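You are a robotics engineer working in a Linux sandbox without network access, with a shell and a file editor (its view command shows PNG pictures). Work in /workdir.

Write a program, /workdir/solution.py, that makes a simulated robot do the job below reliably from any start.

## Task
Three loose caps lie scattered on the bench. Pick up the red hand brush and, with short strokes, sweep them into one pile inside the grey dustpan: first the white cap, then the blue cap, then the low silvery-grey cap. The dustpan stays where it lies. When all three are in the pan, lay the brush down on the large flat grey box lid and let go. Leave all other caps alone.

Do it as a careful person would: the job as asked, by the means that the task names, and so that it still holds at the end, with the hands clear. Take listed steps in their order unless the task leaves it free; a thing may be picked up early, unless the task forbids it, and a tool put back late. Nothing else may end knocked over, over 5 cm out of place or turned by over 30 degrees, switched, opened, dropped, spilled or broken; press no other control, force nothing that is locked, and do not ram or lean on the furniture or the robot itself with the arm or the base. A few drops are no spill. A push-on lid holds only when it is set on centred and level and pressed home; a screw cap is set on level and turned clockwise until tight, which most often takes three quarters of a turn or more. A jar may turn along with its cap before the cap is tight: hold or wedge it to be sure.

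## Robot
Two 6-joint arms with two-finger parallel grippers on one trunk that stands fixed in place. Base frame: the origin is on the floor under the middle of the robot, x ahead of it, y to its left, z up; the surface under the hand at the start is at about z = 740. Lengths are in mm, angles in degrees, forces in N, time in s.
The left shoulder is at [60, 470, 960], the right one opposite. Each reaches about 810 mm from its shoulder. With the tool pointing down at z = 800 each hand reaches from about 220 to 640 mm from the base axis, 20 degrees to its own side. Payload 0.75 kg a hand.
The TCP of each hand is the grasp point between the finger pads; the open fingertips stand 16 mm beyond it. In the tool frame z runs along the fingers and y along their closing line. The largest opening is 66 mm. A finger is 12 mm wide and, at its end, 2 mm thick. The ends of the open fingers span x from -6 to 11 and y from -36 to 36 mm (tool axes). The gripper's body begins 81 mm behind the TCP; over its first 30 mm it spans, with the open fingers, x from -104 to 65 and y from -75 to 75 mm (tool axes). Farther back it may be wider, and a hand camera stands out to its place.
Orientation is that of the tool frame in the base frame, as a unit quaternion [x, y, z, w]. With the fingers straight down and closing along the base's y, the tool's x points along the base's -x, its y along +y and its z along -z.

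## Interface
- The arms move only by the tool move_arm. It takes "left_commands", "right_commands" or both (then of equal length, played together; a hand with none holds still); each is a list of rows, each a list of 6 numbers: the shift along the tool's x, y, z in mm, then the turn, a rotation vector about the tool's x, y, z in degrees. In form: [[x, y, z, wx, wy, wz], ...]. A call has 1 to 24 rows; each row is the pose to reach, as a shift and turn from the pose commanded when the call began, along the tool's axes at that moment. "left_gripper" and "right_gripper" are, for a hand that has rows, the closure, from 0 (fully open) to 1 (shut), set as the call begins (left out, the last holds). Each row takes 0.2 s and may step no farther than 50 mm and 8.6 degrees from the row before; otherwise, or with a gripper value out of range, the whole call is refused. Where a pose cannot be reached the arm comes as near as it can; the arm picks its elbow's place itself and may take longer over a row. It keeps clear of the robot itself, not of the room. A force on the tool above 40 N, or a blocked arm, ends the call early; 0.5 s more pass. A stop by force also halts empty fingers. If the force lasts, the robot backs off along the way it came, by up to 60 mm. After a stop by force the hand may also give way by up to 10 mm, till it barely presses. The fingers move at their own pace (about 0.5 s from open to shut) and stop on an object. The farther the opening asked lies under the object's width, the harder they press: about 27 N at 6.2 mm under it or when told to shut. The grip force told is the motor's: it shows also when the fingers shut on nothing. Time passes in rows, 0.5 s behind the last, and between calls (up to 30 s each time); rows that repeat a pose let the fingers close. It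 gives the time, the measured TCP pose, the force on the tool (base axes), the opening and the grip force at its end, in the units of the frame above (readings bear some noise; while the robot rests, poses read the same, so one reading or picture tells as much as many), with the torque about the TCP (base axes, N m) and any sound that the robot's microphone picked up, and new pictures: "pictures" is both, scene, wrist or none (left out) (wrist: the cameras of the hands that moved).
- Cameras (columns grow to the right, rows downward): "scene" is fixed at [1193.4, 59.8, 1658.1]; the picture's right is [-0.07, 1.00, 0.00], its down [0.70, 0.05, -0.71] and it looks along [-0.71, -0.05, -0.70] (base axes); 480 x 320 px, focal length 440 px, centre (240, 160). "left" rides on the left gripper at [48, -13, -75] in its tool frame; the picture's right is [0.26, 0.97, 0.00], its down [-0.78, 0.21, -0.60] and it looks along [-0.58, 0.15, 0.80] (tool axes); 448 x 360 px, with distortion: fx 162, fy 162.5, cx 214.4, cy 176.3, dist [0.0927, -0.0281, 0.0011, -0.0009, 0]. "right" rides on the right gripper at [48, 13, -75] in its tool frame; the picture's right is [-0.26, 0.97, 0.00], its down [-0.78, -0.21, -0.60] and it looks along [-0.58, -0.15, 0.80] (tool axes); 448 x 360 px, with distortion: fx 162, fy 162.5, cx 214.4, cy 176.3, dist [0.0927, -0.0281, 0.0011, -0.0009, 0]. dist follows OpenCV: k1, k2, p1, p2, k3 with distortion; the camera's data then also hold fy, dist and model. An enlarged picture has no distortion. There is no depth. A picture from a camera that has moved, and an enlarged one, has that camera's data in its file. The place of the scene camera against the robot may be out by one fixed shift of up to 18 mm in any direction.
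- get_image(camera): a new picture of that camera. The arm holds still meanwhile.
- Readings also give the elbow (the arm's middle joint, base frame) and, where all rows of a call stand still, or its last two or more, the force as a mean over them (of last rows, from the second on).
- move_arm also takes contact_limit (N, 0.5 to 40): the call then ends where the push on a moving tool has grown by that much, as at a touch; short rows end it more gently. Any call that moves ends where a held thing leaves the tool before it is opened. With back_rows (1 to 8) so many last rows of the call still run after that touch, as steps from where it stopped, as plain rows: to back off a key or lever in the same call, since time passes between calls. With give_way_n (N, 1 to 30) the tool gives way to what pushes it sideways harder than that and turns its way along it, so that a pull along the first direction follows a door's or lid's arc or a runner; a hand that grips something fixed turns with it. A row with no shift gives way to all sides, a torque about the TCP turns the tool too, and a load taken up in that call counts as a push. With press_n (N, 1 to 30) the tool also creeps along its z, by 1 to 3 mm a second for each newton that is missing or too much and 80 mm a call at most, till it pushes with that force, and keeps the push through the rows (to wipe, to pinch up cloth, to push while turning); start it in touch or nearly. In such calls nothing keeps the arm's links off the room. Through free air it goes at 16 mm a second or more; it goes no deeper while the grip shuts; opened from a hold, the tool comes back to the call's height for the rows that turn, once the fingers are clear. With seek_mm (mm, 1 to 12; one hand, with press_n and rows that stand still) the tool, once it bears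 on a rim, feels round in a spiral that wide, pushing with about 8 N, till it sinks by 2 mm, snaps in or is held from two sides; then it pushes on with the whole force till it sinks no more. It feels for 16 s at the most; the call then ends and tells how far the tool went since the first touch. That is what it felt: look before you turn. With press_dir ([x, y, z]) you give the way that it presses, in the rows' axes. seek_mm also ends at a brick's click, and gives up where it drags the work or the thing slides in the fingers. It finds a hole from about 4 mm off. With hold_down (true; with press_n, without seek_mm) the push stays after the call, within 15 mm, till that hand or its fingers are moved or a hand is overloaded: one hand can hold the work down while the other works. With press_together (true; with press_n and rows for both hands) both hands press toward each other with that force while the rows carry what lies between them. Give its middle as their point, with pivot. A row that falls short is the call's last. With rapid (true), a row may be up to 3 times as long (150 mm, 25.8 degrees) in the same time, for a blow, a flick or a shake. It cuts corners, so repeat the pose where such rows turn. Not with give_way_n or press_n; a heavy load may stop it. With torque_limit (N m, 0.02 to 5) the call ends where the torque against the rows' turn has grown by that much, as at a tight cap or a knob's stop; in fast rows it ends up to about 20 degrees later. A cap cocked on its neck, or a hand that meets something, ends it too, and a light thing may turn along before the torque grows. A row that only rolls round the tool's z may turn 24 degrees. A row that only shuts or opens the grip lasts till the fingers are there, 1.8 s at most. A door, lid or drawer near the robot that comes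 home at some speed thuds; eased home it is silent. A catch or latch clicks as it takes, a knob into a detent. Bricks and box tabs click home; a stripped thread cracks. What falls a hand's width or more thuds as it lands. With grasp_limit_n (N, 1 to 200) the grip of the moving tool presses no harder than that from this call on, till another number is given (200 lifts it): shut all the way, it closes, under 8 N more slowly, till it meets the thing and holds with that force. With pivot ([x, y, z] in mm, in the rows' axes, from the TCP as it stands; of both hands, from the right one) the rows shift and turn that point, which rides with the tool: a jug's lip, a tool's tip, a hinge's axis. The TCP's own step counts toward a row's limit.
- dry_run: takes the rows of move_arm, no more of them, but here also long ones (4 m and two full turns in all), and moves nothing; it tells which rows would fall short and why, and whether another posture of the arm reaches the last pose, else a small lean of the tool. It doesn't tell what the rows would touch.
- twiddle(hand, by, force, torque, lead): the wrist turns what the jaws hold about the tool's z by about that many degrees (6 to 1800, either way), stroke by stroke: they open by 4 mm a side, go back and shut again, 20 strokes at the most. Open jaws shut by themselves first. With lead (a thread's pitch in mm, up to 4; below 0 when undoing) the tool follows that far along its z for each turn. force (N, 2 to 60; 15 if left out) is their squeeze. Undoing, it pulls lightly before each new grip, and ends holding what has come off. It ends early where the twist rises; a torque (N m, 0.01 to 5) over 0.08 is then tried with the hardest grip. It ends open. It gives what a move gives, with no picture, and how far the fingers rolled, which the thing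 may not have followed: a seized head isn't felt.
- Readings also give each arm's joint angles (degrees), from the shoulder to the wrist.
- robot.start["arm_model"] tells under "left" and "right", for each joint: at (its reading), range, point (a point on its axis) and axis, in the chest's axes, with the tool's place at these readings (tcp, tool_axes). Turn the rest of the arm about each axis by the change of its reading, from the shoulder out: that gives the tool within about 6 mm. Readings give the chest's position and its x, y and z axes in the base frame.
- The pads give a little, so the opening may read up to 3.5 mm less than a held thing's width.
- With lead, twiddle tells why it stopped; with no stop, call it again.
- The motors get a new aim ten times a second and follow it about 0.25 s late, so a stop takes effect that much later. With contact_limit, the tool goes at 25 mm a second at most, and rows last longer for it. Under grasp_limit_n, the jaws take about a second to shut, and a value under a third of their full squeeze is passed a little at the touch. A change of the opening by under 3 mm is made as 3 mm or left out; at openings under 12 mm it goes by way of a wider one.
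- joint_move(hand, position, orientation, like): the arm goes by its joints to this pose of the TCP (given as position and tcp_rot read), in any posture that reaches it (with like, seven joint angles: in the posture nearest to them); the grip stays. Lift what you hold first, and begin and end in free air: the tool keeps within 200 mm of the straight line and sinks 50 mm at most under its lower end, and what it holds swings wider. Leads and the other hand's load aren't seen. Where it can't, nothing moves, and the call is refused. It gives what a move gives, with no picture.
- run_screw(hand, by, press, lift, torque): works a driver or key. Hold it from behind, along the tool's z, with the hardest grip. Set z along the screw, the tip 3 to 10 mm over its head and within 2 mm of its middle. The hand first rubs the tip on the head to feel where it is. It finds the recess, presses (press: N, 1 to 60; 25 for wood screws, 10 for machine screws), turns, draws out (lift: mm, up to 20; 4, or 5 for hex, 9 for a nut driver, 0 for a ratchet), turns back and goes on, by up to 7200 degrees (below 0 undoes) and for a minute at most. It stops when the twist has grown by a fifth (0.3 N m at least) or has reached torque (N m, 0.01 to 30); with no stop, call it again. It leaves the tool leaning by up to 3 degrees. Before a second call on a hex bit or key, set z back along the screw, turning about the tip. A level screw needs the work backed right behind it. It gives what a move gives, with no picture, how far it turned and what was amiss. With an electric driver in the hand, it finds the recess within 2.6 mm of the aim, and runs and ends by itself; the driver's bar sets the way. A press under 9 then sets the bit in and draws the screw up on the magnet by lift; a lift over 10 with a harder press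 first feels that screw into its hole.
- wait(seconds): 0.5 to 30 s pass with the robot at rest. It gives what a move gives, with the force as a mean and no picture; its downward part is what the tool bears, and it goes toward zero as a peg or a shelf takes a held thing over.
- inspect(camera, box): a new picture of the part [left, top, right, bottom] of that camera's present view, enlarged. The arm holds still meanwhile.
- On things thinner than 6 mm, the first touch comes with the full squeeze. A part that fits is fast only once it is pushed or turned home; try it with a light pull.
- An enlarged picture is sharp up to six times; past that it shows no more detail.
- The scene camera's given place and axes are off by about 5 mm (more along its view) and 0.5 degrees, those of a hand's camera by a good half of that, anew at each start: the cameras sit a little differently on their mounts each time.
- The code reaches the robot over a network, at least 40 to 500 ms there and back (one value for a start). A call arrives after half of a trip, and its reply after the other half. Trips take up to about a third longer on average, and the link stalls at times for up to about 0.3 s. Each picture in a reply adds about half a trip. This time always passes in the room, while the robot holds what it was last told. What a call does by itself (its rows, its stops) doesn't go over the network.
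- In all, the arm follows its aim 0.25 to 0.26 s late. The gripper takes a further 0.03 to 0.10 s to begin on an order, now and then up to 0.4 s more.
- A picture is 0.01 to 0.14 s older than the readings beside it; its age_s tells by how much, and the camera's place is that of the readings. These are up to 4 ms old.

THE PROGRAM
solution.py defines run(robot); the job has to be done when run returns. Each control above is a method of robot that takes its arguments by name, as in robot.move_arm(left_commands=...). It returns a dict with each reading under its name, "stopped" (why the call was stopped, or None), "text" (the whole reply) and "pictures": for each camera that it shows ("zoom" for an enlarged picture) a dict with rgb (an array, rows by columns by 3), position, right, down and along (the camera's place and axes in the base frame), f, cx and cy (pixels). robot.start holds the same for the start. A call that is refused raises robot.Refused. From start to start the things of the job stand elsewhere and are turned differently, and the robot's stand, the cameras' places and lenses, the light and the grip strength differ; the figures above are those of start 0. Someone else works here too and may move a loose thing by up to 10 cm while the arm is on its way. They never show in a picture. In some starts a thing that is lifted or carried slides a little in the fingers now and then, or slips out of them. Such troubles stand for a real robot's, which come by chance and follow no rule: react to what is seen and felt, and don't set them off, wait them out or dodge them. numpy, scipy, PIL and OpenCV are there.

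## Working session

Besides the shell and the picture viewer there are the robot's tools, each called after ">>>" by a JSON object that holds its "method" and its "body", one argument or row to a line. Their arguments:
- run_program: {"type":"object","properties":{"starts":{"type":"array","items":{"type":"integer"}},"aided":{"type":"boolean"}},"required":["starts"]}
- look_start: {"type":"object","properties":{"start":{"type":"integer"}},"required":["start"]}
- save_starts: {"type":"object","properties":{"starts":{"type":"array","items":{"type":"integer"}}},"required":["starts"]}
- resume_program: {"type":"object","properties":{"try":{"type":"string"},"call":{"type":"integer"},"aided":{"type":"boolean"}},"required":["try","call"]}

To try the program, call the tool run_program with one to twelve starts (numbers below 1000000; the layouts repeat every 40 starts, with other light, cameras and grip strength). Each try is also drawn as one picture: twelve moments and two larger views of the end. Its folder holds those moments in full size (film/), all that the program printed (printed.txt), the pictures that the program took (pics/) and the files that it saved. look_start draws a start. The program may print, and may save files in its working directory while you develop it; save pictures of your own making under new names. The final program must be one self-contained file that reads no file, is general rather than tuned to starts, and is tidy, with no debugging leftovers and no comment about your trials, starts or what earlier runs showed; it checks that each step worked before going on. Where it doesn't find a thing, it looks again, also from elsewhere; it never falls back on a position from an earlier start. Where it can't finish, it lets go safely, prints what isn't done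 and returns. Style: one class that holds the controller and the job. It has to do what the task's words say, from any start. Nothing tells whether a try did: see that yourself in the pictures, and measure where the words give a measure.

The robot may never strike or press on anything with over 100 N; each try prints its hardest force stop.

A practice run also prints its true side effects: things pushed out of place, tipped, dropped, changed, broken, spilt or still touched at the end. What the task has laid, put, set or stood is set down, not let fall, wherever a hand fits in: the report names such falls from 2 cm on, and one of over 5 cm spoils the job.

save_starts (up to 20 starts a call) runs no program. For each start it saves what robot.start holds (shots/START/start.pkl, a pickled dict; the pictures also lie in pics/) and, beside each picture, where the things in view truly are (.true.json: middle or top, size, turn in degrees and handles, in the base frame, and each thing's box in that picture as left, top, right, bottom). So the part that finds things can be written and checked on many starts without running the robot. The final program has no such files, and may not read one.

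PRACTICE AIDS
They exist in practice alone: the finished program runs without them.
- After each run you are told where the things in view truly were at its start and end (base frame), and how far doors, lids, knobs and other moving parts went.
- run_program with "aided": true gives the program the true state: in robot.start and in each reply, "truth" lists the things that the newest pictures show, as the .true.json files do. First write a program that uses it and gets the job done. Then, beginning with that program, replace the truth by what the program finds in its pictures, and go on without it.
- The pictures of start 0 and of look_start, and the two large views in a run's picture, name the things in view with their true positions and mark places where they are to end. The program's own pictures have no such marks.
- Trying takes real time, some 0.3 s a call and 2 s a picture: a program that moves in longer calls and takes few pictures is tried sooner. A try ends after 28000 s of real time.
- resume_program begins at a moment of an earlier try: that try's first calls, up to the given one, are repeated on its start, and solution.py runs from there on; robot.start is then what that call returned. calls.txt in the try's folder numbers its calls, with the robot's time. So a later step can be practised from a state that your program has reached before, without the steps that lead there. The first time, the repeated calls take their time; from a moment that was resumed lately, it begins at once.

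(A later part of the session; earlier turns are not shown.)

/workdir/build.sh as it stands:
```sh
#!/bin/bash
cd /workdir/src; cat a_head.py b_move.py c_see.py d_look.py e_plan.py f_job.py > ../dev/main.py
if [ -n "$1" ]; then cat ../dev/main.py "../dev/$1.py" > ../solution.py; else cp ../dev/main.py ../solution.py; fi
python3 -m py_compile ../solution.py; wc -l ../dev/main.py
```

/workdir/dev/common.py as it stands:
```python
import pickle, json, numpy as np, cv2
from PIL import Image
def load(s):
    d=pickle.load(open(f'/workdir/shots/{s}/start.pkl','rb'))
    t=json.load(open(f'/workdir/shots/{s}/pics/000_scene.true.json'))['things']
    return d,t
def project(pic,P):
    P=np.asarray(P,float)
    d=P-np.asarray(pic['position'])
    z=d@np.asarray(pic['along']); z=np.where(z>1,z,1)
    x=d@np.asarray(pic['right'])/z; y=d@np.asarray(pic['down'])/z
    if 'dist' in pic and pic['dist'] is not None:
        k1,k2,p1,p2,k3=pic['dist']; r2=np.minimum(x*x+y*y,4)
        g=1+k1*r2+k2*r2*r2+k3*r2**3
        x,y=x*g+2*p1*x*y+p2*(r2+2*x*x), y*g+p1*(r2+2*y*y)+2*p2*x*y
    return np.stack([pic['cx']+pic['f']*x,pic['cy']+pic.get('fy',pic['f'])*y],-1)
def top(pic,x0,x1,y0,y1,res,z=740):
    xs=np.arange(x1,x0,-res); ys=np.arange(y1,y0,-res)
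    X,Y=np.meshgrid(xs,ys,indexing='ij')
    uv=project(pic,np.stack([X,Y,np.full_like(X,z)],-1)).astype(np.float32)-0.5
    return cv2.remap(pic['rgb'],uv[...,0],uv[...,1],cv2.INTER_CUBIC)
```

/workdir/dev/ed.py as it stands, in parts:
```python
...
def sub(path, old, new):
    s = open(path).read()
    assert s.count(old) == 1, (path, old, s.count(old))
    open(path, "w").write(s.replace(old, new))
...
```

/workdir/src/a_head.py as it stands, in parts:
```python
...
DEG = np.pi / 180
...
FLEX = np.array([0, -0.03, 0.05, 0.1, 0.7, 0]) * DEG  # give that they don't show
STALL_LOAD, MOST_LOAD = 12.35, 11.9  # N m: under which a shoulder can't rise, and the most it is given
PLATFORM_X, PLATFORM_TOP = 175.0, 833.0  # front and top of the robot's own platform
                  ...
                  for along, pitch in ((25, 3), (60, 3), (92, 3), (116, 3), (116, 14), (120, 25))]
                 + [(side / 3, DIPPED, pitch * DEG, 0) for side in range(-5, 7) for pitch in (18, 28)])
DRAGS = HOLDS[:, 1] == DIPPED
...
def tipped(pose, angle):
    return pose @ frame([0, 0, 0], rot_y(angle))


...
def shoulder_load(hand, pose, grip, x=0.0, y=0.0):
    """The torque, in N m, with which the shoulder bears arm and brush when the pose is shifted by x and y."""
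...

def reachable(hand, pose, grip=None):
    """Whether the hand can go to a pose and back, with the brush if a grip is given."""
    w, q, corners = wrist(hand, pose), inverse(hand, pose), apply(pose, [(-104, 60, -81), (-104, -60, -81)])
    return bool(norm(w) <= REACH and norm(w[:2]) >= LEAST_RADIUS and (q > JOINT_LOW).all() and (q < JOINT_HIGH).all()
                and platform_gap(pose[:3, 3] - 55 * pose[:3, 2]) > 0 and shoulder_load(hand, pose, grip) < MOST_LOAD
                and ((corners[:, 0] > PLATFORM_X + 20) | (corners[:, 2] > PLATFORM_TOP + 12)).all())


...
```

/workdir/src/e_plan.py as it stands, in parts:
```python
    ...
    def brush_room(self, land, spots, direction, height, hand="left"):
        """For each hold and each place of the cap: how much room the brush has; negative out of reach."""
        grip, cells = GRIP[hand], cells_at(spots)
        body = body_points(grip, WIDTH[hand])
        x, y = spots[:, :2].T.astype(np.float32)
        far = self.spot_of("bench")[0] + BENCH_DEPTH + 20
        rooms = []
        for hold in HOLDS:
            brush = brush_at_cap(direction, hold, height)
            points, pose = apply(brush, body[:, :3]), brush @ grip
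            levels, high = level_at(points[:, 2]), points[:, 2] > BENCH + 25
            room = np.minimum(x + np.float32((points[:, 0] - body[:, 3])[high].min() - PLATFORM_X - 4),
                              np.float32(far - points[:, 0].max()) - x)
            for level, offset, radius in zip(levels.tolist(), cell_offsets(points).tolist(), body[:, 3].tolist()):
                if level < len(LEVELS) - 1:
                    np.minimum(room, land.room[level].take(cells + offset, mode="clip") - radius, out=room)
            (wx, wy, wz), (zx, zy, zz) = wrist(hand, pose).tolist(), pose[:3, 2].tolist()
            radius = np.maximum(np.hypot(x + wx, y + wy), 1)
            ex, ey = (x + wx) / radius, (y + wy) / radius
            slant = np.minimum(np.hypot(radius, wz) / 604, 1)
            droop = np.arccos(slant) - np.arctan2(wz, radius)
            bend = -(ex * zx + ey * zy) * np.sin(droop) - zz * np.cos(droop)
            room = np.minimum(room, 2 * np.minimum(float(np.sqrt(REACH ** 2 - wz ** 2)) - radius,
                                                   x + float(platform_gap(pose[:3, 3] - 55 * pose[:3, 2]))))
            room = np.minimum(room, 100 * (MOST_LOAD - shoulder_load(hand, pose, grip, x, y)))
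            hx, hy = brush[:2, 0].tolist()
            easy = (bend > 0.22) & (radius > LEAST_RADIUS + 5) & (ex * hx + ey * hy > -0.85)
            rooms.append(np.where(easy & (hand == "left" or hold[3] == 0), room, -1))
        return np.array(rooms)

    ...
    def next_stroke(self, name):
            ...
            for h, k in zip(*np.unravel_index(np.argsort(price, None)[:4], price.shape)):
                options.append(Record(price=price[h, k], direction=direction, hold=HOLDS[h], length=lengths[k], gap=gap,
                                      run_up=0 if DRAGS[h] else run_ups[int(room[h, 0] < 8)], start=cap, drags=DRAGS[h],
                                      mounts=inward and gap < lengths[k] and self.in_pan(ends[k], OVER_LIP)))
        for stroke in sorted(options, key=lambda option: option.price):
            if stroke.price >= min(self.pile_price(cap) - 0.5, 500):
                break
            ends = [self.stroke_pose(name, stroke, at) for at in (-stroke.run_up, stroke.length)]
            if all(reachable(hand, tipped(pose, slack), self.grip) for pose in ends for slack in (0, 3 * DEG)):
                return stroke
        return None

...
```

```bash
cd /workdir; sed -n 255,285p src/a_head.py; cat src/f_job.py
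```

```text
            for t in np.arange(1, count + 1) / count]


def swing(hand, start, end):
    """Poses along an arc round the shoulder, on which the hand never turns through its stop."""
    def split(pose):
        w = wrist(hand, pose)
        azimuth, heading = np.arctan2(w[1], w[0]), np.arctan2(-pose[0, 1], pose[1, 1])
        return np.array([norm(w[:2]), azimuth, w[2], wrap(heading - azimuth)]), rot_z(-heading) @ pose[:3, :3]

    def at(t):
        radius, azimuth, z, heading = a + t * (b - a)
        axes = rot_z(azimuth + heading) @ lean_a @ Rotation.from_rotvec(t * turn).as_matrix()
        return frame(shoulder(hand) + radius * way(azimuth) + [0, 0, z] + HAND * axes[:, 2], axes)

    (a, lean_a), (b, lean_b) = split(start), split(end)
    turn = turn_between(lean_a, lean_b)
    coarse = [at(t) for t in np.linspace(0, 1, 7)]
    pace = max(max(norm(q[:3, 3] - p[:3, 3]) / 42, norm(turn_between(p, q)) / DEG / 7.3)
               for p, q in zip(coarse, coarse[1:]))
    count = max(1, int(np.ceil(6 * pace)))
    return [at(t) for t in np.arange(1, count + 1) / count]


# The tool's pose in the brush's frame as each hand sweeps: the left holds the handle, the right the head.
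GRIP = {"left": tool([GRIP_ALONG, 0, GRIP_HEIGHT], 0, GRIP_TILT), "right": tool([20, 0, 52], 0, 28 * DEG)}
# Grips on the head by which the right hand can carry the brush, the plainest first.
HEAD_GRIPS = [tool([along, 0, 52], turn * DEG, tilt * DEG, roll * DEG) for tilt, along, roll, turn in
              sorted(product((0, 15, -15, 30, -30), (30, 48, 12), (0, 10, -10), (0, 180)),
                     key=lambda o: abs(o[0] - 5) / 15 + abs(o[1] - 30) / 12 + abs(o[2]) / 4 + o[3] / 900)]


    # ---------------------------------------------------------------- handling the brush

    def note_fall(self):
        """The brush is no longer in the hand; the map keeps only a rough idea of where it went."""
        self.note_brush(self.pose(self.holder) @ np.linalg.inv(self.grip), BENCH)
        self.found.discard("brush")

    def note_brush(self, pose, z):
        self.guess("brush", [*pose[:2, 3], z, np.arctan2(pose[1, 0], pose[0, 0]), 0, 0])
        self.holder = None

    def footprint(self):
        """The level frame on the bench or lid under the brush's handle, with x toward its head."""
        *_, z, yaw, _, roll = self.state[SLOT["brush"]]
        z -= min(RESTS, key=lambda rest: abs(rest[2] - roll))[0]
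        return frame([*apply(self.pose_of("brush"), (0, 0, HANDLE_HEIGHT))[:2], BENCH if z < BENCH + 9 else z], rot_z(yaw))

    def clasp(self, hand, grip, width, opening=66, force=200, run_in=0):
        """Shut the fingers on the brush where it is about this wide, from this pose over its footprint."""
        if self.opening(hand) < 60:
            self.set_grip(hand, 66)
        in_place = self.check_brush(hand)
        self.found.discard("brush")
        if not in_place:
            raise InterruptedError("the brush isn't where it was")
        target = self.footprint() @ grip
        ready = target @ frame([0, 0, -run_in])
        self.fly(hand, ready, **{hand + "_gripper": 1 - opening / 66})
        self.move({hand: self.descent(hand, ready) + straight(ready, target, 10, 5)})
        self.set_grip(hand, 0, force)
        if abs(self.opening(hand) - width) > 7:
            self.set_grip(hand, 66)
            raise InterruptedError("the grip missed the brush")
        return target

    def take(self, hand, grip):
        """Pick the standing brush up: with the left hand by its handle, with the right by its head."""
        target = self.clasp(hand, raised(eased(hand, grip), 3), WIDTH[hand])
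        if self.opening(hand) < 20.6:  # the handle lies behind the pads, where it can roll
            self.set_grip(hand, 40)
            self.move({hand: [raised(target, 7)]})
            self.set_grip(hand, 0)
        self.holder, self.grip, self.seats = hand, grip, [(0, 0)]
        self.loosen(hand, 2 * WOBBLE_SPREAD)
        self.move({hand: self.flight(hand, target)})
        if hand == "left":
            self.settle()

    def settle(self):
        """Ease the left hand's grip for a moment, so that the head sinks till the butt rests under the camera."""
        self.set_grip("left", 0, SOFT_GRIP)
        self.play({"left": [self.sent["left"]] * 2}, pictures=True, grasp_limit_n=200, left_gripper=1.0)
        self.seats = []
        self.note_seat(self.view_of("left"))

    def touch_down(self, hand, target):
        """Lower the brush step by step till the bench bears it: the hand stays behind, or the head lifts.

        In the left hand it lands tip first and swings level in a soft grip, which the camera watches.
        """
        watched = hand == "left"
        height, pitch, lags = 11 + watched * self.seat()[1], 0, []
        self.move({hand: self.descent(hand, lifted(hand, target, 2 * height + 8))}, touching=True)
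        if watched:
            self.set_grip(hand, 0, SOFT_GRIP)
        while height > -25 and pitch > -2 * DEG:
            pose = lifted(hand, target, height)
            self.move({hand: [pose] * 2}, touching=True, pictures=watched)
            if watched:
                self.seats = []
                self.note_seat(self.view_of(hand))
                pitch = self.seat()[0] - np.arcsin((self.pose(hand) @ np.linalg.inv(self.grip))[2, 0])
            lags.append(self.pose(hand)[2, 3] - pose[2, 3])
            if pitch < 3 * DEG and lags[-1] - min(lags[0], 0) > (4.5 if lags[-1] > lags[-2:][0] + 3 else 9):
                break
            height -= np.clip(140 * pitch, 5, 12)
        if pitch < -2 * DEG:
            self.move({hand: [lifted(hand, self.pose(hand), min(-30 * pitch, 4))]}, touching=True)

    def put(self, pose):
        """Stand the brush on its bristles in this pose, and let go."""
        hand, target = self.holder, pose @ eased(self.holder, self.grip)
        self.fly(hand, target)
        self.touch_down(hand, target)
        self.let_go(pose)

    def let_go(self, pose, opening=66, run_out=0):
        """Open the fingers on the brush, which stands in this pose, and lift the hand off it."""
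        hand = self.holder
        self.relax(hand)
        self.note_brush(pose, pose[2, 3])
        self.set_grip(hand, self.opening(hand) + 5)
        self.set_grip(hand, opening)
        if run_out:
            self.move({hand: [self.pose(hand) @ frame([0, 0, -run_out])]})
        self.move({hand: self.flight(hand, self.pose(hand))})
        self.found.add("brush")

    def get_brush(self, hand):
        """Bring the brush into this hand for sweeping, well seated."""
        if self.holder == "left" and self.seat()[0] < -4 * DEG:
            self.settle()
        if self.holder == hand == "left" and (self.seat()[1] > MOST_SLIDE or abs(self.seat()[0]) > 12 * DEG):
            self.put_aside()
        for _ in range(5):
            if self.holder == hand and self.grip is GRIP[hand]:
                return
            if not self.holder:
                self.stand_brush()
            if not self.holder and self.can_take(hand, GRIP[hand]):
                self.take(hand, GRIP[hand])
            else:
                self.hand_to(hand, [GRIP[hand]])
        raise InterruptedError(f"the brush didn't come into the {hand} hand")

    def put_aside(self):
        brush = self.pose(self.holder) @ np.linalg.inv(self.grip)
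        spot = self.free_spot([(self.holder, self.grip)], brush)
        if spot is not None:
            self.put(spot)

    def can_take(self, hand, grip, opening=66):
        brush, body = self.footprint(), body_points(grip, opening)[-6:]
        points = apply(brush, body[:, :3])
        room = self.terrain().room[level_at(points[:, 2]), cells_at(points)] - body[:, 3]
        return room.min() > 0 and all(reachable(hand, shifted(brush @ grip, 5 * way(a * DEG)), grip) for a in range(0, 360, 90))

    def stand_brush(self):
        """Make sure that the brush is on the map and stands on its bristles."""
        for _ in range(7):
            if not self.known("brush"):
                self.find_brush()
            roll = self.state[SLOT["brush"]][5]
            if not roll:
                return
            side = round(np.sin(roll))
            if not side or not self.roll_over(side):
                self.turn_over(side)
            self.found.discard("brush")
        raise RuntimeError("the brush doesn't stay on its bristles")

    def roll_over(self, side):
        """Roll the brush from its side onto its back where it lies, if a hand has room for that."""
        for along, tilt, hand, facing in product((-80, -112), (0, 15, -15), SIDE, (1, -1)):
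            grips = rolling(along, side, facing, tilt * DEG)
            path = [self.footprint() @ grip for grip in grips]
            turns = np.ptp([inverse(hand, pose) for pose in path], axis=0)
            if turns.max() < 150 * DEG and all(self.can_take(hand, grip, 44) for grip in grips[::7]):
                self.clasp(hand, grips[0], 31, opening=44, run_in=25)
                self.holder, self.grip = hand, pinch(along, HANDLE_HEIGHT, facing, tilt * DEG, -side * 135 * DEG)
                try:
                    self.move({hand: path}, touching=True)
                finally:
                    if self.holder:
                        self.let_go(self.footprint(), 44, run_out=30)
                return True
        return False

    def turn_over(self, side):
        """Lift the toppled brush by its handle, so that it hangs, and lay it down the other way round.

        From its back it comes onto its bristles, from its side onto the other side, with room to roll it.
        """
        height, last_tilt = (22, 20) if side else (HANDLE_HEIGHT + 4, 45)
        for along, hand, tilt, facing in product((-112, -80, -128), SIDE, (0, 20, 35, 48, -20, -35), (1, -1)):
            grip = pinch(along, 15 if side else 13, facing, tilt * DEG)
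            if not self.can_take(hand, grip, 34):
                continue
            arc = [(rot_y(p) @ [along - TUFT_TIP, 0, height], t) for p, t in np.linspace((68, 45), (0, last_tilt), 16) * DEG]
            laying = [pinch(TUFT_TIP + x, z, -facing, t) for (x, _, z), t in arc]
            later = rolling(-80, -side, 1, 0)[::7] if side else [GRIP[hand] if hand == "left" else HEAD_GRIPS[0]]
            spot = self.free_spot([(hand, pose) for pose in laying[::15] + later],
                                  self.footprint() @ frame([0, 0, 0], rot_z(np.pi)), margin=80 if side else 40)
            if spot is not None:
                break
        else:
            raise RuntimeError("no hand reaches the toppled brush")
        start = self.clasp(hand, grip, 21, opening=44, force=SOFT_GRIP)
        self.holder, self.grip = hand, pinch(along, HANDLE_HEIGHT, -facing, 90 * DEG)
        upright = frame(start[:3, 3], (self.footprint() @ pinch(along, 0, facing, 0))[:3, :3])

        def hang_and_lay():
            self.move({hand: self.flight(hand, with_wrist(hand, upright, np.clip(norm(wrist(hand, start)), 380, 480), 0))})
            self.set_grip(hand, 0)
            self.fly(hand, spot @ laying[0])
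            self.move({hand: self.descent(hand, spot @ laying[0]) + [spot @ pose for pose in laying]}, touching=True)
            self.let_go(spot, 44 if side else 66)

        self.persist(hang_and_lay, lambda: not self.holder, 4)

    def hand_to(self, hand, grips):
        """Stand the brush where this hand can take it by one of these grips."""
        if self.holder:
            brush, givers = self.pose(self.holder) @ np.linalg.inv(self.grip), [(self.holder, self.grip)]
        else:
            brush, givers = self.pose_of("brush"), [("left", GRIP["left"]), *(("right", grip) for grip in HEAD_GRIPS)]
            givers = [giver for giver in givers if self.can_take(*giver)]
        for giver, grip in product(givers[:6], grips[:6]):
            spot = self.free_spot([giver, (hand, grip)], brush)
            if spot is not None:
                if not self.holder:
                    self.take(*giver)
                self.put(spot)
                return
        raise RuntimeError(f"the brush can't be brought within reach of the {hand} hand")

    def lid_spot(self, grip):
        """The pose nearest the lid's middle in which the right hand can stand the brush by this grip."""
        lid, options = self.pose_of("lid"), []
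        for x, y, heading in product(range(-60, 61, 15), range(-45, 46, 15), np.arange(0, 360, 15) * DEG):
            pose = frame([x, y, LID_HEIGHT], rot_z(heading))
            margin = (LID_HALF - abs(apply(pose, [(-142, 0, 0), (-25, 0, 0), (142, 0, 0)])[:, :2])).min(1)
            if margin[1:].min() > 8:
                options.append((np.hypot(x, y) + 0.6 * max(0, 20 - margin[0]), lid @ pose))
        for _, pose in sorted(options, key=lambda option: option[0]):
            if all(reachable("right", shifted(pose @ grip, 8 * way(a * DEG)), grip) for a in range(0, 360, 90)):
                return pose
        return None

    def find_lid(self):
        views, tried = [], []
        for _ in range(3):
            corners = apply(self.pose_of("lid"), list(product(np.linspace(-159, 159, 4), (-119, 0, 119), [LID_HEIGHT + 3])))
            views.append(self.look("right", corners, tried=tried))
            if views[-1] is not None and views[-1].seen["lid"]:
                return
        self.found.discard("lid")
        self.survey()

    def lay_brush(self):
        """One step toward having the brush on the lid; sets laid once it is seen there."""
        if self.holder == "right" and self.lid_spot(self.grip) is not None:
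            self.put(self.lid_spot(self.grip))
            return
        if not self.holder:
            if not self.known("brush") or local(self.pose_of("lid"), self.spot_of("brush"))[2] > 9:
                self.laid = self.brush_on_lid()
                if self.laid:
                    return
            self.stand_brush()
            self.find_lid()
            grips = [grip for grip in HEAD_GRIPS if self.can_take("right", grip)][:10]
            prices = [np.inf if spot is None else 3 * rank + norm((spot[:3, 3] - self.spot_of("lid"))[:2])
                      for rank, spot in enumerate(map(self.lid_spot, grips))]
            if np.isfinite(prices).any():
                self.take("right", grips[np.argmin(prices)])
                return
        self.hand_to("right", [grip for grip in HEAD_GRIPS if self.lid_spot(grip) is not None])

    def brush_on_lid(self):
        self.find_brush()
        self.find_lid()
        points = local(self.pose_of("lid"), apply(self.pose_of("brush"), [(-25, 0, 57), (125, 0, 57)]))
        return bool((abs(points[:, :2]) < LID_HALF).all())

    # ---------------------------------------------------------------- sweeping

    def stroke_pose(self, name, stroke, at, seat=(0, 0)):
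        """The tool's pose when a stroke has carried the cap this far."""
        cap, (pitch, slide) = stroke.start * [1, 1, 0] + at * way(stroke.direction), seat
        brush = shifted(brush_at_cap(stroke.direction, stroke.hold, CAPS[name]), cap)
        tip = apply(brush, (TUFT_TIP, 0, 0))
        floor = 3.0 * (self.in_pan(apply(brush, (stroke.hold[1], 0, 0)), 10) or self.edge_room(tip) < 0)
        return raised(tipped(brush @ self.grip, -pitch), HOVER + floor + slide)

    def sweep_stroke(self, name, stroke):
        """One stroke. The lip catches a slow cap, so the cap is set before it and then flicked over."""
        hand, length, flick = self.holder, stroke.length, stroke.mounts and stroke.gap < LIP_GAP + 10
        if stroke.mounts:
            slant = np.cos(stroke.direction - self.state[SLOT["pan"]][3])
            length = stroke.gap + FLICK_TO / slant if flick else stroke.gap - LIP_GAP
        self.fly(hand, self.stroke_pose(name, stroke, -stroke.run_up, self.seat()), pictures=True)
        self.note_seat(self.view_of(hand))
        if self.seat()[1] > MOST_SLIDE + 3:
            return
        steps = np.linspace(-stroke.run_up, length + 7 * stroke.drags, int(np.ceil((length + stroke.run_up) / 22)) + 1)
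        *push, back = [self.stroke_pose(name, stroke, at, self.seat()) for at in (*steps, length - 10 * (not stroke.drags))]
        if flick:
            self.move({hand: self.descent(hand, push[0])}, touching=True)
        self.guess(name, [*(stroke.start + length * way(stroke.direction)), 0, 0, 0])
        self.stroke = stroke
        if flick:
            self.move({hand: push[-1:]}, touching=True, rapid=True)
        else:
            self.move({hand: self.descent(hand, push[0]) + push + [push[-1], raised(back, 4)]}, touching=True)

    def sweep_step(self, name):
        """Look at a cap and give it one stroke; it counts as swept once it is seen in the pile."""
        margin = {"left": np.inf, None: 55, "right": 0}[self.holder]
        hand = "right" if self.for_right_hand(name, 0 if "left" in self.stuck else margin) else "left"
        hand = "left" if "right" in self.stuck else hand
        self.get_brush(hand)
        self.find_cap(name)
        if self.pan_age > 5:
            self.find_pan("left")
            self.find_cap(name)
        if self.stroke:
            self.learn(self.stroke, self.spot_of(name))
        self.stroke = None
        if hand == "right" and not self.for_right_hand(name, 0):
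            return
        self.get_brush(hand)
        stroke = self.next_stroke(name)
        if stroke:
            self.stuck.clear()
            self.sweep_stroke(name, stroke)
        elif np.isfinite(self.pile_price(self.spot_of(name))):
            self.swept.append(name)
        else:
            self.stuck.add(hand)
            if len(self.stuck) > self.for_right_hand(name, 0):
                raise RuntimeError(f"the brush can't take the {name} cap to the pan's mouth")

    def for_right_hand(self, name, margin):
        cap = self.spot_of(name)
        return from_shoulder("left", cap) > EASY_SWEEP + margin and from_shoulder("right", cap) < EASY_SWEEP + 30

    # ---------------------------------------------------------------- the job

    def persist(self, step, done, tries):
        """Repeat a step till done; a step that was interrupted is taken up from the state it left."""
        mishaps = 0
        for _ in range(tries):
            try:
                step()
            except InterruptedError as mishap:
                print("trying again:", mishap)
                mishaps += 1
                if mishaps > 8:
                    break
            if done():
                return
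        raise RuntimeError("too many tries")

    def withdraw(self):
        """Set down the brush if a hand still has it, and take both hands away."""
        if self.holder:
            self.put_aside()
        for hand in SIDE:
            self.rest(hand)

    def work(self):
        try:
            self.persist(self.survey, lambda: len(self.found) >= len(EDGES) + len(CAPS), 2)
            for name in CAPS:
                self.persist(lambda: self.sweep_step(name), lambda: name in self.swept, 45)
            self.persist(self.lay_brush, lambda: self.laid, 14)
        except (RuntimeError, self.robot.Refused) as trouble:
            undone = [f"the {name} cap isn't in the pan" for name in CAPS if name not in self.swept]
            print(f"stopping: {trouble}; not done:", ", ".join(undone + ["the brush isn't on the lid"]))
        try:
            self.withdraw()
        except (InterruptedError, self.robot.Refused) as trouble:
            print("the hands couldn't withdraw:", trouble)


def run(robot):
    Sweeper(robot).work()
```

```bash
cd /workdir; cat dev/offline2.py; cat dev/far.py; cat dev/ed.py; cat dev/dbg.py; cat dev/lay.py
```

```text
from offline import *
def simulate(n,noise=3,show=False):
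    s=setup(n); rng=np.random.default_rng(n); o=[f'{n:2d}']; t=time.time(); s.seats=[(0,0)]; count={"left":0,"right":0}
    def get(hand): s.holder=hand; s.grip=GRIP[hand]
    def do(name,st):
        L=st.length
        if st.mounts: L=st.gap+FLICK_TO/np.cos(st.direction-s.state[SLOT['pan']][3]) if st.gap<LIP_GAP+10 else st.gap-LIP_GAP
        if show: print(s.holder,name,s.spot_of(name)[:2],local(s.pose_of('pan'),s.spot_of(name))[:2],'dir %d turn %d L %d'%(wrap(st.direction)/DEG,wrap(st.direction-s.state[SLOT['pan']][3])/DEG,L),(st.hold/[1,1,DEG,DEG]).round(1),st.mounts,round(st.price,1))
        s.state[SLOT[name]][:3]+=L*way(st.direction)+np.r_[rng.normal(0,noise,2),0]; count[s.holder]+=1; s.stroke=st
    s.get_brush=get; s.find_cap=lambda n:None; s.sweep_stroke=do
    for name in CAPS:
        count.update(left=0,right=0)
        try: s.persist(lambda:s.sweep_step(name),lambda:name in s.swept,45)
        except RuntimeError as e: o.append(f'{name} FAIL after {count}'); break
        o.append(f'{count["right"] or " "} {count["left"]:2d} {local(s.pose_of("pan"),s.spot_of(name))[:2].round()}')
    print(" | ".join(o),f'{time.time()-t:.0f}s',flush=True)
if __name__=='__main__':
    for n in sys.argv[1:]: simulate(int(n.strip('v')),show='v' in n)
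import sys, main
from offline import *
# least shoulder load with which the flat brush passes along the far wall
for n in (4,37):
    s=setup(n); pan=s.pose_of("pan"); land=s.terrain(CAPS); yaw=s.state[SLOT["pan"]][3]; grip=GRIP["left"]; body=body_points(grip,21.5)
    print("layout",n)
    for depth in (240,200,160,120,80,40,0):
        best=[]
        for side,along,pitch,roll,turn in product(range(150,260,5),(25,60,92),(3,5,7,10),(0,),(-15,0,15)):
            cap=apply(pan,(depth,side,0))*[1,1,0]; hold=np.array([1,along,pitch*DEG,0])
            brush=shifted(brush_at_cap(yaw+np.pi+turn*DEG,hold,26),cap); pts=apply(brush,body[:,:3])
            room=(land.room[level_at(pts[:,2]),cells_at(pts)]-body[:,3]).min()
            if room>6: best.append((round(float(shoulder_load("left",raised(brush@grip,2),grip)),2),round(norm(wrist("left",brush@grip))),side,along,pitch,turn,round(room)))
        print(depth,sorted(best)[:2])
A, B, C, D, E, F = ("/workdir/src/%s.py" % n for n in "a_head b_move c_see d_look e_plan f_job".split())
def sub(path, old, new):
    s = open(path).read()
    assert s.count(old) == 1, (path, old, s.count(old))
    open(path, "w").write(s.replace(old, new))
def cut(path, first, last, new):
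    """Replace from the start of `first` up to (not including) `last`."""
    s = open(path).read(); i = s.index(first); j = s.index(last, i + 1) if last else len(s)
    assert s.count(first) == 1, first
    open(path, "w").write(s[:i] + new + s[j:])


# ---- debugging footer
import pickle, time, traceback
np.set_printoptions(precision=1, suppress=True, linewidth=220)
LOG = open("log.txt", "w")


def log(*a):
    print(*a, file=LOG, flush=True)


class Tape:
    def __init__(s, robot):
        s.robot, s.start, s.Refused, s.n, s.pics = robot, robot.start, robot.Refused, 0, 0
        s.file = open("tape.pkl", "wb"); pickle.dump(("start", {}, dict(robot.start)), s.file)
        s.truth = []
        s.note(robot.start)

    def note(s, r):
        if r.get("truth"): s.truth = r["truth"]

    def __getattr__(s, name):
        def call(**k):
            r = getattr(s.robot, name)(**k); s.n += 1
            pickle.dump((name, k, dict(r, state=s.me.state.copy(), holder=s.me.holder)), s.file); s.file.flush(); s.note(r)
            if r.get("stopped"): log("   STOPPED", s.n, r["stopped"][:50])
            return r
        return call


def true_of(truth, name, near):
    kinds = {"white": "ribbed cap", "blue": "ribbed cap", "grey": "short-shot cap", "pan": "dustpan", "lid": "packing box lid", "brush": "hand brush"}
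    c = [t for t in truth if t["name"] == kinds.get(name)]
    if not c: return None
    t = min(c, key=lambda t: norm(np.array(t.get("centre", t.get("top")))[:2] - near[:2]))
    p, a = np.array(t.get("centre", t.get("top")), float), t.get("yaw", 0) * DEG
    if name == "pan": p, a = p + 171.5 * way(a), a + np.pi
    return p, a


def err(self, name):
    v = self.state[SLOT[name]]; t = true_of(self.robot.truth, name, v)
    o = f"{name}{v[:2].round().astype(int)}"
    if name not in CAPS: o += f"/{wrap(v[3]) / DEG:.0f}"
    if name == "brush": o += f"/r{v[5] / DEG:.0f}/z{v[2] - BENCH:.0f}"
    if t is not None:
        o += f" e{(v[:2] - t[0][:2]).round().astype(int)}"
        if name not in CAPS: o += f"/{wrap((v[3] - t[1]) * (2 if name == 'lid' else 1)) / DEG / (2 if name == 'lid' else 1):.1f}"
    return o


def traced(name, after=None):
    inner = getattr(Sweeper, name)

    def outer(self, *a, **k):
        try:
            r = inner(self, *a, **k)
        except Exception as e:
            log(f"[{self.robot.n} {self.reply['time_s']:.0f}s] {name} raised {str(e)[:40]}"); raise
        log(f"[{self.robot.n} {self.reply['time_s']:.0f}s] {name}", after(self, r, *a, **k) if after else "")
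        return r
    setattr(Sweeper, name, outer)


def stroke_text(self, st, name):
    at = local(self.pose_of("pan"), self.spot_of(name))[:2]
    if st is None: return f"{name} at {at} stays"
    return (f"{name} at {at} dir {wrap(st.direction) / DEG:.0f} turn {wrap(st.direction - self.state[SLOT['pan']][3]) / DEG:.0f} L {st.length} hold {(st.hold / [1, 1, DEG, DEG]).round()}"
            f" {'MOUNT gap %.0f' % st.gap if st.mounts else ''} price {st.price:.1f}")


def seat_text(self):
    return f"{self.seat()[0] / DEG:.0f}/{self.seat()[1]:.0f}" if self.seats else ""


def cap_text(self, r, name):
    e = getattr(self, "expected", {}).pop(name, None); o = ""
    if e is not None:
        d = rot_z(-e[1]) @ (self.spot_of(name) - e[0]); o = f" OFF along {d[0]:.0f} side {d[1]:.0f}"
    return err(self, name) + " " + err(self, "pan") + f" age {self.pan_age} seat {seat_text(self)} w {self.opening('left'):.1f}" + o


def swept_text(self, r, name, st):
    self.expected = {name: (self.spot_of(name), st.direction)}
    return ""


traced("survey", lambda self, r: "\n   " + "\n   ".join(err(self, n) for n in (*EDGES, *CAPS)) + f"\n   offs {self.state[:12] / DEG}")
traced("take", lambda self, r, hand, *a: f"{hand} w {self.opening(hand):.1f} seat {seat_text(self)}")
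traced("settle", lambda self, r: seat_text(self))
traced("put", lambda self, r, pose: err(self, "brush"))
traced("check_brush", lambda self, r, hand: f"{hand} {r} " + err(self, "brush"))
traced("search_brush", lambda self, r, *a: self.dbg)
traced("find_brush", lambda self, r: err(self, "brush"))
traced("find_pan", lambda self, r, hand: err(self, "pan"))
traced("find_lid", lambda self, r: err(self, "lid"))
traced("find_cap", cap_text)
traced("next_stroke", stroke_text)
traced("sweep_stroke", swept_text)
traced("look", lambda self, r, hand, *a, **k: f"{hand} {r.seen if r else None}")
traced("track_caps", lambda self, r, *a: r)


_print = print
def print(*a, **k):
    _print(*([str(x)[:70] for x in a] if "file" not in k and a[0] == "trying again:" else a), **k)


def run(robot):
    t = time.time(); s = Sweeper(Tape(robot)); s.robot.me = s
    try:
        s.work()
    except Exception:
        log(traceback.format_exc()); print("CRASH", traceback.format_exc().splitlines()[-3:])
    print(f"calls {s.robot.n} swept {len(s.swept)} laid {s.laid} wall {time.time() - t:.0f}")
from offline import *
from PIL import Image, ImageDraw
def draw(s, n, S=0.42, extra=None):
    W, H = int(1250*S), int(900*S); im = Image.new("RGB", (W, H), "white"); d = ImageDraw.Draw(im)
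    P = lambda p: ((p[1] + 550) * S, (p[0]) * S)
    b = s.spot_of("bench")
    d.polygon([P((b[0], -550)), P((b[0], b[1])), P((b[0]+715, b[1])), P((b[0]+715, -550))], fill=(225,225,225))
    d.polygon([P((0,-550)),P((0,600)),P((175,600)),P((175,-550))], fill=(120,120,120))
    def box(pose, x0,x1,y0,y1,c): d.polygon([P(p) for p in apply(pose, [(x0,y0,0),(x1,y0,0),(x1,y1,0),(x0,y1,0)])], fill=c, outline="black")
    box(s.pose_of("lid"), -159,159,-119,119,(190,190,200)); pan=s.pose_of("pan")
    box(pan,0,219,-122,122,(170,170,170)); box(pan,0,46,-122,122,(90,90,90)); box(pan,219,343,-12,12,(170,170,170))
    box(s.pose_of("brush"),-142,142,-11,11,"red"); box(s.pose_of("brush"),-28,142,-18,18,"red")
    for k,c in zip(CAPS,("white","blue","grey")):
        x,y=P(s.spot_of(k)); d.ellipse([x-29*S,y-29*S,x+29*S,y+29*S],fill=c,outline="black")
    for h in SIDE:
        x,y=P(shoulder(h))
        for r in (590,850): d.ellipse([x-r*S,y-r*S,x+r*S,y+r*S],outline="green" if h=="left" else "orange")
    d.text((5,5),str(n),fill="yellow")
    if extra: extra(d,P)
    return im
if __name__=="__main__":
    ns=[int(a) for a in sys.argv[1:]]; ims=[draw(setup(n),n) for n in ns]; w,h=ims[0].size
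    o=Image.new("RGB",(3*w,h*((len(ns)+2)//3)),"white")
    for i,im in enumerate(ims): o.paste(im,(i%3*w,i//3*h))
    o.save("/workdir/pics/z.png")
    for n in ns:
        s=setup(n); print(n,"pan",s.state[SLOT["pan"]][[0,1]],round(wrap(s.state[SLOT["pan"]][3])/DEG),"bench",s.spot_of("bench")[:2],*[s.spot_of(k)[:2] for k in CAPS])
```

```bash
cd /workdir/dev; export OMP_NUM_THREADS=1; python3 lay.py 4 37 10 31 33 5; sed -n 322,336p ../src/a_head.py; python3 far.py
```

```text
4 pan [652.5 444.4] -118 bench [226. 496.] [526. -41.] [400.  10.] [264.  94.]
37 pan [649.4 301.1] -136 bench [184. 412.] [ 619. -124.] [ 402. -101.] [263. -11.]
10 pan [728.3 466. ] -121 bench [226. 480.] [593.  33.] [450.  10.] [345. 107.]
31 pan [611.7 435.8] -102 bench [178. 444.] [ 636. -111.] [400. -40.] [225.  39.]
33 pan [633.9 548.8] -95 bench [230. 556.] [615.  75.] [430.  73.] [397. 164.]
5 pan [727.8 221.6] 147 bench [182. 520.] [ 623. -106.] [411.  12.] [247.  86.]
    tip = (TUFT_TIP - along) * way(heading) - behind * way(direction) + [0, 0, BENCH + z]
    return frame(tip, rot_z(heading) @ rot_x(side * roll) @ rot_y(pitch)) @ frame([-TUFT_TIP, 0, 0])


def cell_offsets(vectors):
    return np.rint(vectors[..., :2] / CELL).astype(int) @ [CELLS[1], 1]


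def cells_at(points):
    return cell_offsets(np.clip(points[..., :2] - CORNER, 0, CELL * (np.array(CELLS) - 1)))


def level_at(z):
    """The index of the map of free room that holds for a point at this height, with a margin."""
    return np.maximum(np.searchsorted(LEVELS, z - BENCH - 5, "right") - 1, 0)
layout 4
240 [(9.89, 453, 150, 92, 7, 0, 12), (9.95, 465, 150, 92, 10, -15, 14)]
200 [(10.24, 473, 150, 92, 7, 15, 10), (10.34, 478, 155, 92, 7, 15, 11)]
160 [(11.76, 541, 245, 92, 5, 0, 7), (11.8, 543, 180, 25, 5, 0, 7)]
120 [(11.89, 548, 235, 92, 5, 15, 10), (11.9, 548, 180, 25, 5, 0, 8)]
80 [(11.91, 546, 245, 92, 3, 0, 6), (11.92, 546, 170, 25, 3, 15, 6)]
40 [(12.02, 550, 235, 92, 3, 15, 8), (12.07, 553, 205, 60, 3, 15, 10)]
0 [(12.17, 558, 200, 60, 3, 15, 7), (12.21, 559, 235, 92, 3, 15, 8)]
layout 37
240 [(9.8, 449, 150, 92, 7, 0, 12), (9.91, 454, 155, 92, 7, 0, 17)]
200 [(10.14, 466, 150, 92, 7, 15, 10), (10.24, 471, 155, 92, 7, 15, 10)]
160 [(11.82, 544, 235, 92, 5, 15, 8), (11.85, 546, 180, 25, 5, 0, 7)]
120 [(11.93, 549, 235, 92, 5, 15, 9), (11.98, 551, 205, 60, 5, 15, 11)]
80 [(12.09, 557, 235, 92, 5, 15, 9), (12.14, 559, 180, 25, 3, 0, 9)]
40 [(12.19, 558, 235, 92, 3, 15, 9), (12.25, 562, 205, 60, 3, 15, 11)]
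0 [(12.44, 571, 235, 92, 3, 15, 9), (12.52, 575, 205, 60, 3, 15, 11)]
```

View /workdir/pics/z.png

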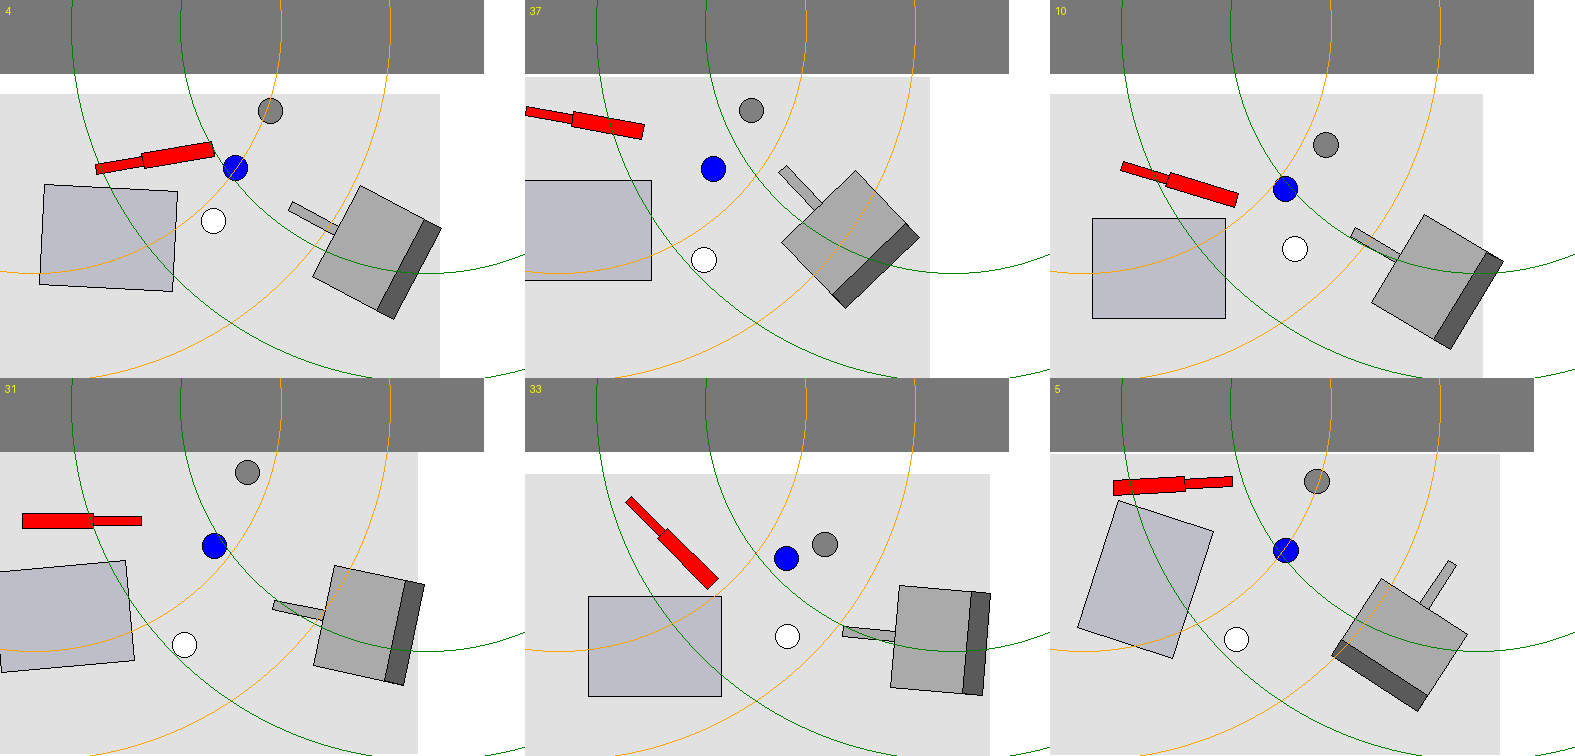

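```bash
cd /workdir; cp -r src src_056; sed -n 308,324p src/a_head.py; cat dev/offline.py
```

```text
    """Upright discs (x, y, lowest z, radius), in the brush's frame, that cover the brush and the hand."""
    brush = [(x, 0, z, r) for x in (-8, 20, 48, 75, 100, 124) for z, r in ((0, 16), (50, 19))]
    brush += [(x, 0, 52, 12) for x in (-45, -75, -105, -132)] + [(131, 0, 64, 15)]
    hand = [(0, opening / 2 + 8, 16, 8), (58, 25, -72, 14), (30, 72, -81, 10)]
    return np.array(brush + [(*apply(grip, (x, side * y, z)), r) for x, y, z, r in hand for side in (1, -1)])


def brush_at_cap(direction, hold, height):
    """The brush's pose as it pushes a cap of this height that lies on the bench at x = y = 0."""
    side, along, pitch, roll = hold
    heading = direction - side * np.pi / 2
    behind, z = CAP_RADIUS + 12 + height * np.tan(max(0, -roll)), 12 * abs(np.sin(roll))
    if along == DIPPED:
        behind, z = 0, max(1, height - 5 - 37 * np.tan(pitch))
    tip = (TUFT_TIP - along) * way(heading) - behind * way(direction) + [0, 0, BENCH + z]
    return frame(tip, rot_z(heading) @ rot_x(side * roll) @ rot_y(pitch)) @ frame([-TUFT_TIP, 0, 0])

import sys,time,pickle; sys.path.insert(0,'/workdir/dev')
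from main import *
from common import load
from plantest import LEFT,FRONT
np.set_printoptions(precision=1,suppress=True,linewidth=200)
def truth(tr):
    g=lambda k:[t for t in tr if t['name']==k]; o={}
    r=sorted(g('ribbed cap'),key=lambda c:-c['centre'][0])+g('short-shot cap')
    for n,c in zip(CAPS,r): o[n]=np.array([*c['centre'][:2],0])
    p=g('dustpan')[0]; a=p['yaw']*DEG; o['pan']=np.array([*(p['centre'][:2]+171.5*way(a)[:2]),a+np.pi])
    for n,k in(('lid','packing box lid'),('brush','hand brush')): p=g(k)[0]; o[n]=np.array([*p['centre'][:2],p['yaw']*DEG])
    return o
def setup(n):
    d,t=load(n); s=Sweeper(Record(start=d)); tr=truth(t); tr['bench']=np.array([min(FRONT[n],tr['grey'][0]-16),LEFT[n],0])
    for k,v in tr.items(): s.state[SLOT[k]]=[*v[:2],BENCH,v[2],0,0]; s.found.add(k)
    for h in SIDE: s.view_of(h)
    return s
def simulate(n,noise=3,show=False):
    s=setup(n); rng=np.random.default_rng(n); o=f'{n:2d}'; t=time.time()
    for name in CAPS:
        k=0; first=None
        try:
            while k<40:
                st=s.next_stroke(name)
                if st is None: break
                if first is None: first=st.price
                L=st.length
                if st.mounts: L=st.gap+FLICK_TO/np.cos(st.direction-s.state[SLOT['pan']][3]) if st.gap<LIP_GAP+10 else st.gap-LIP_GAP
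                if show: print(name,s.spot_of(name)[:2],local(s.pose_of('pan'),s.spot_of(name))[:2],'turn %d L %d'%(wrap(st.direction-s.state[SLOT['pan']][3])/DEG,L),st.hold/[1,1,DEG,DEG],st.mounts,round(st.price,1))
                s.state[SLOT[name]][:3]+=L*way(st.direction)+np.r_[rng.normal(0,noise,2),0]; k+=1
        except RuntimeError as e: o+=f' | {name} FAIL after {k}'; break
        s.swept.append(name); o+=f' | {k:2d} ({first:3.0f}) {local(s.pose_of("pan"),s.spot_of(name))[:2].round()}'
    print(o,f'{time.time()-t:.0f}s',flush=True)
if __name__=='__main__':
    for n in sys.argv[1:]: simulate(int(n.strip('v')),show='v' in n)
```

```bash
cd /workdir; export OMP_NUM_THREADS=1; cat > /tmp/e.py <<'EOF'
import sys; sys.path.insert(0,'/workdir/dev')
from ed import *
sub(A,"STALL_LOAD, MOST_LOAD = 12.35, 11.9  # N m: under which a shoulder can't rise, and the most it is given",
      "STALL_LOAD, MOST_LOAD, EASY_LOAD = 12.35, 12.25, 11.9  # N m on a shoulder: it can't rise; in a stroke; otherwise")
sub(A,"def reachable(hand, pose, grip=None):","def reachable(hand, pose, grip=None, load=EASY_LOAD):")
sub(A,"shoulder_load(hand, pose, grip) < MOST_LOAD","shoulder_load(hand, pose, grip) < load")
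sub(A,"""                 + [(side / 3,""","""                 + [(side, along, 5.5 * DEG, 0) for side in (1, -1) for along in (60, 92)]
                 + [(side / 3,""")
sub(E,"100 * (MOST_LOAD - shoulder_load(hand, pose, grip, x, y)))","35 * (MOST_LOAD - shoulder_load(hand, pose, grip, x, y)) + 2)")
sub(E,"reachable(hand, tipped(pose, slack), self.grip)","reachable(hand, tipped(pose, slack), self.grip, MOST_LOAD)")
EOF
python3 /tmp/e.py; ./build.sh dbg; cd dev; (python3 offline2.py 4v > /tmp/o4.txt &) ; python3 offline2.py 37v > /tmp/o37.txt; sleep 15; cat /tmp/o4.txt /tmp/o37.txt
```

```text
1678 ../dev/main.py
right white [ 619. -124.] [317.2 284.7] dir 134 turn -90 L 115 [ 1. 60.  3.  0.] False 69.2
left white [541.8 -42.7] [316.2 172.6] dir -98 turn 37 L 30 [-1.  60.   5.5  0. ] False 66.5
left white [533.4 -70.3] [341.4 186.7] dir 21 turn 157 L 85 [ 1.  60.   5.5  0. ] False 65.7
left white [615.4 -37.6] [259.8 220.1] dir 44 turn -180 L 90 [ 1.  60.   5.5  0. ] False 63.4
left white [672.5  20.3] [178.5 218.1] dir 51 turn -172 L 60 [ 1.  60.   5.5  0. ] False 57.2
left white [711.6  71.7] [114.6 208.3] dir 51 turn -172 L 50 [ 1.  60.   5.5  0. ] False 60.9
left white [738.3 113.8] [ 66.2 196.5] dir 66 turn -157 L 15 [  1.3 128.   18.    0. ] False 56.1
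left white [747.6 127.6] [ 49.9 193.1] dir 73 turn -150 L 35 [  1.  60.   3. -28.] False 41.9
left white [753.3 159.3] [ 23.8 174.2] dir 89 turn -135 L 15 [  1.  60.   3. -28.] False 55.5
left white [752.4 176.4] [ 12.5 161.3] dir -121 turn 14 L 15 [ -1. 120.  25. -28.] False 84.4
37 | white FAIL after {'left': 9, 'right': 1} 12s
```

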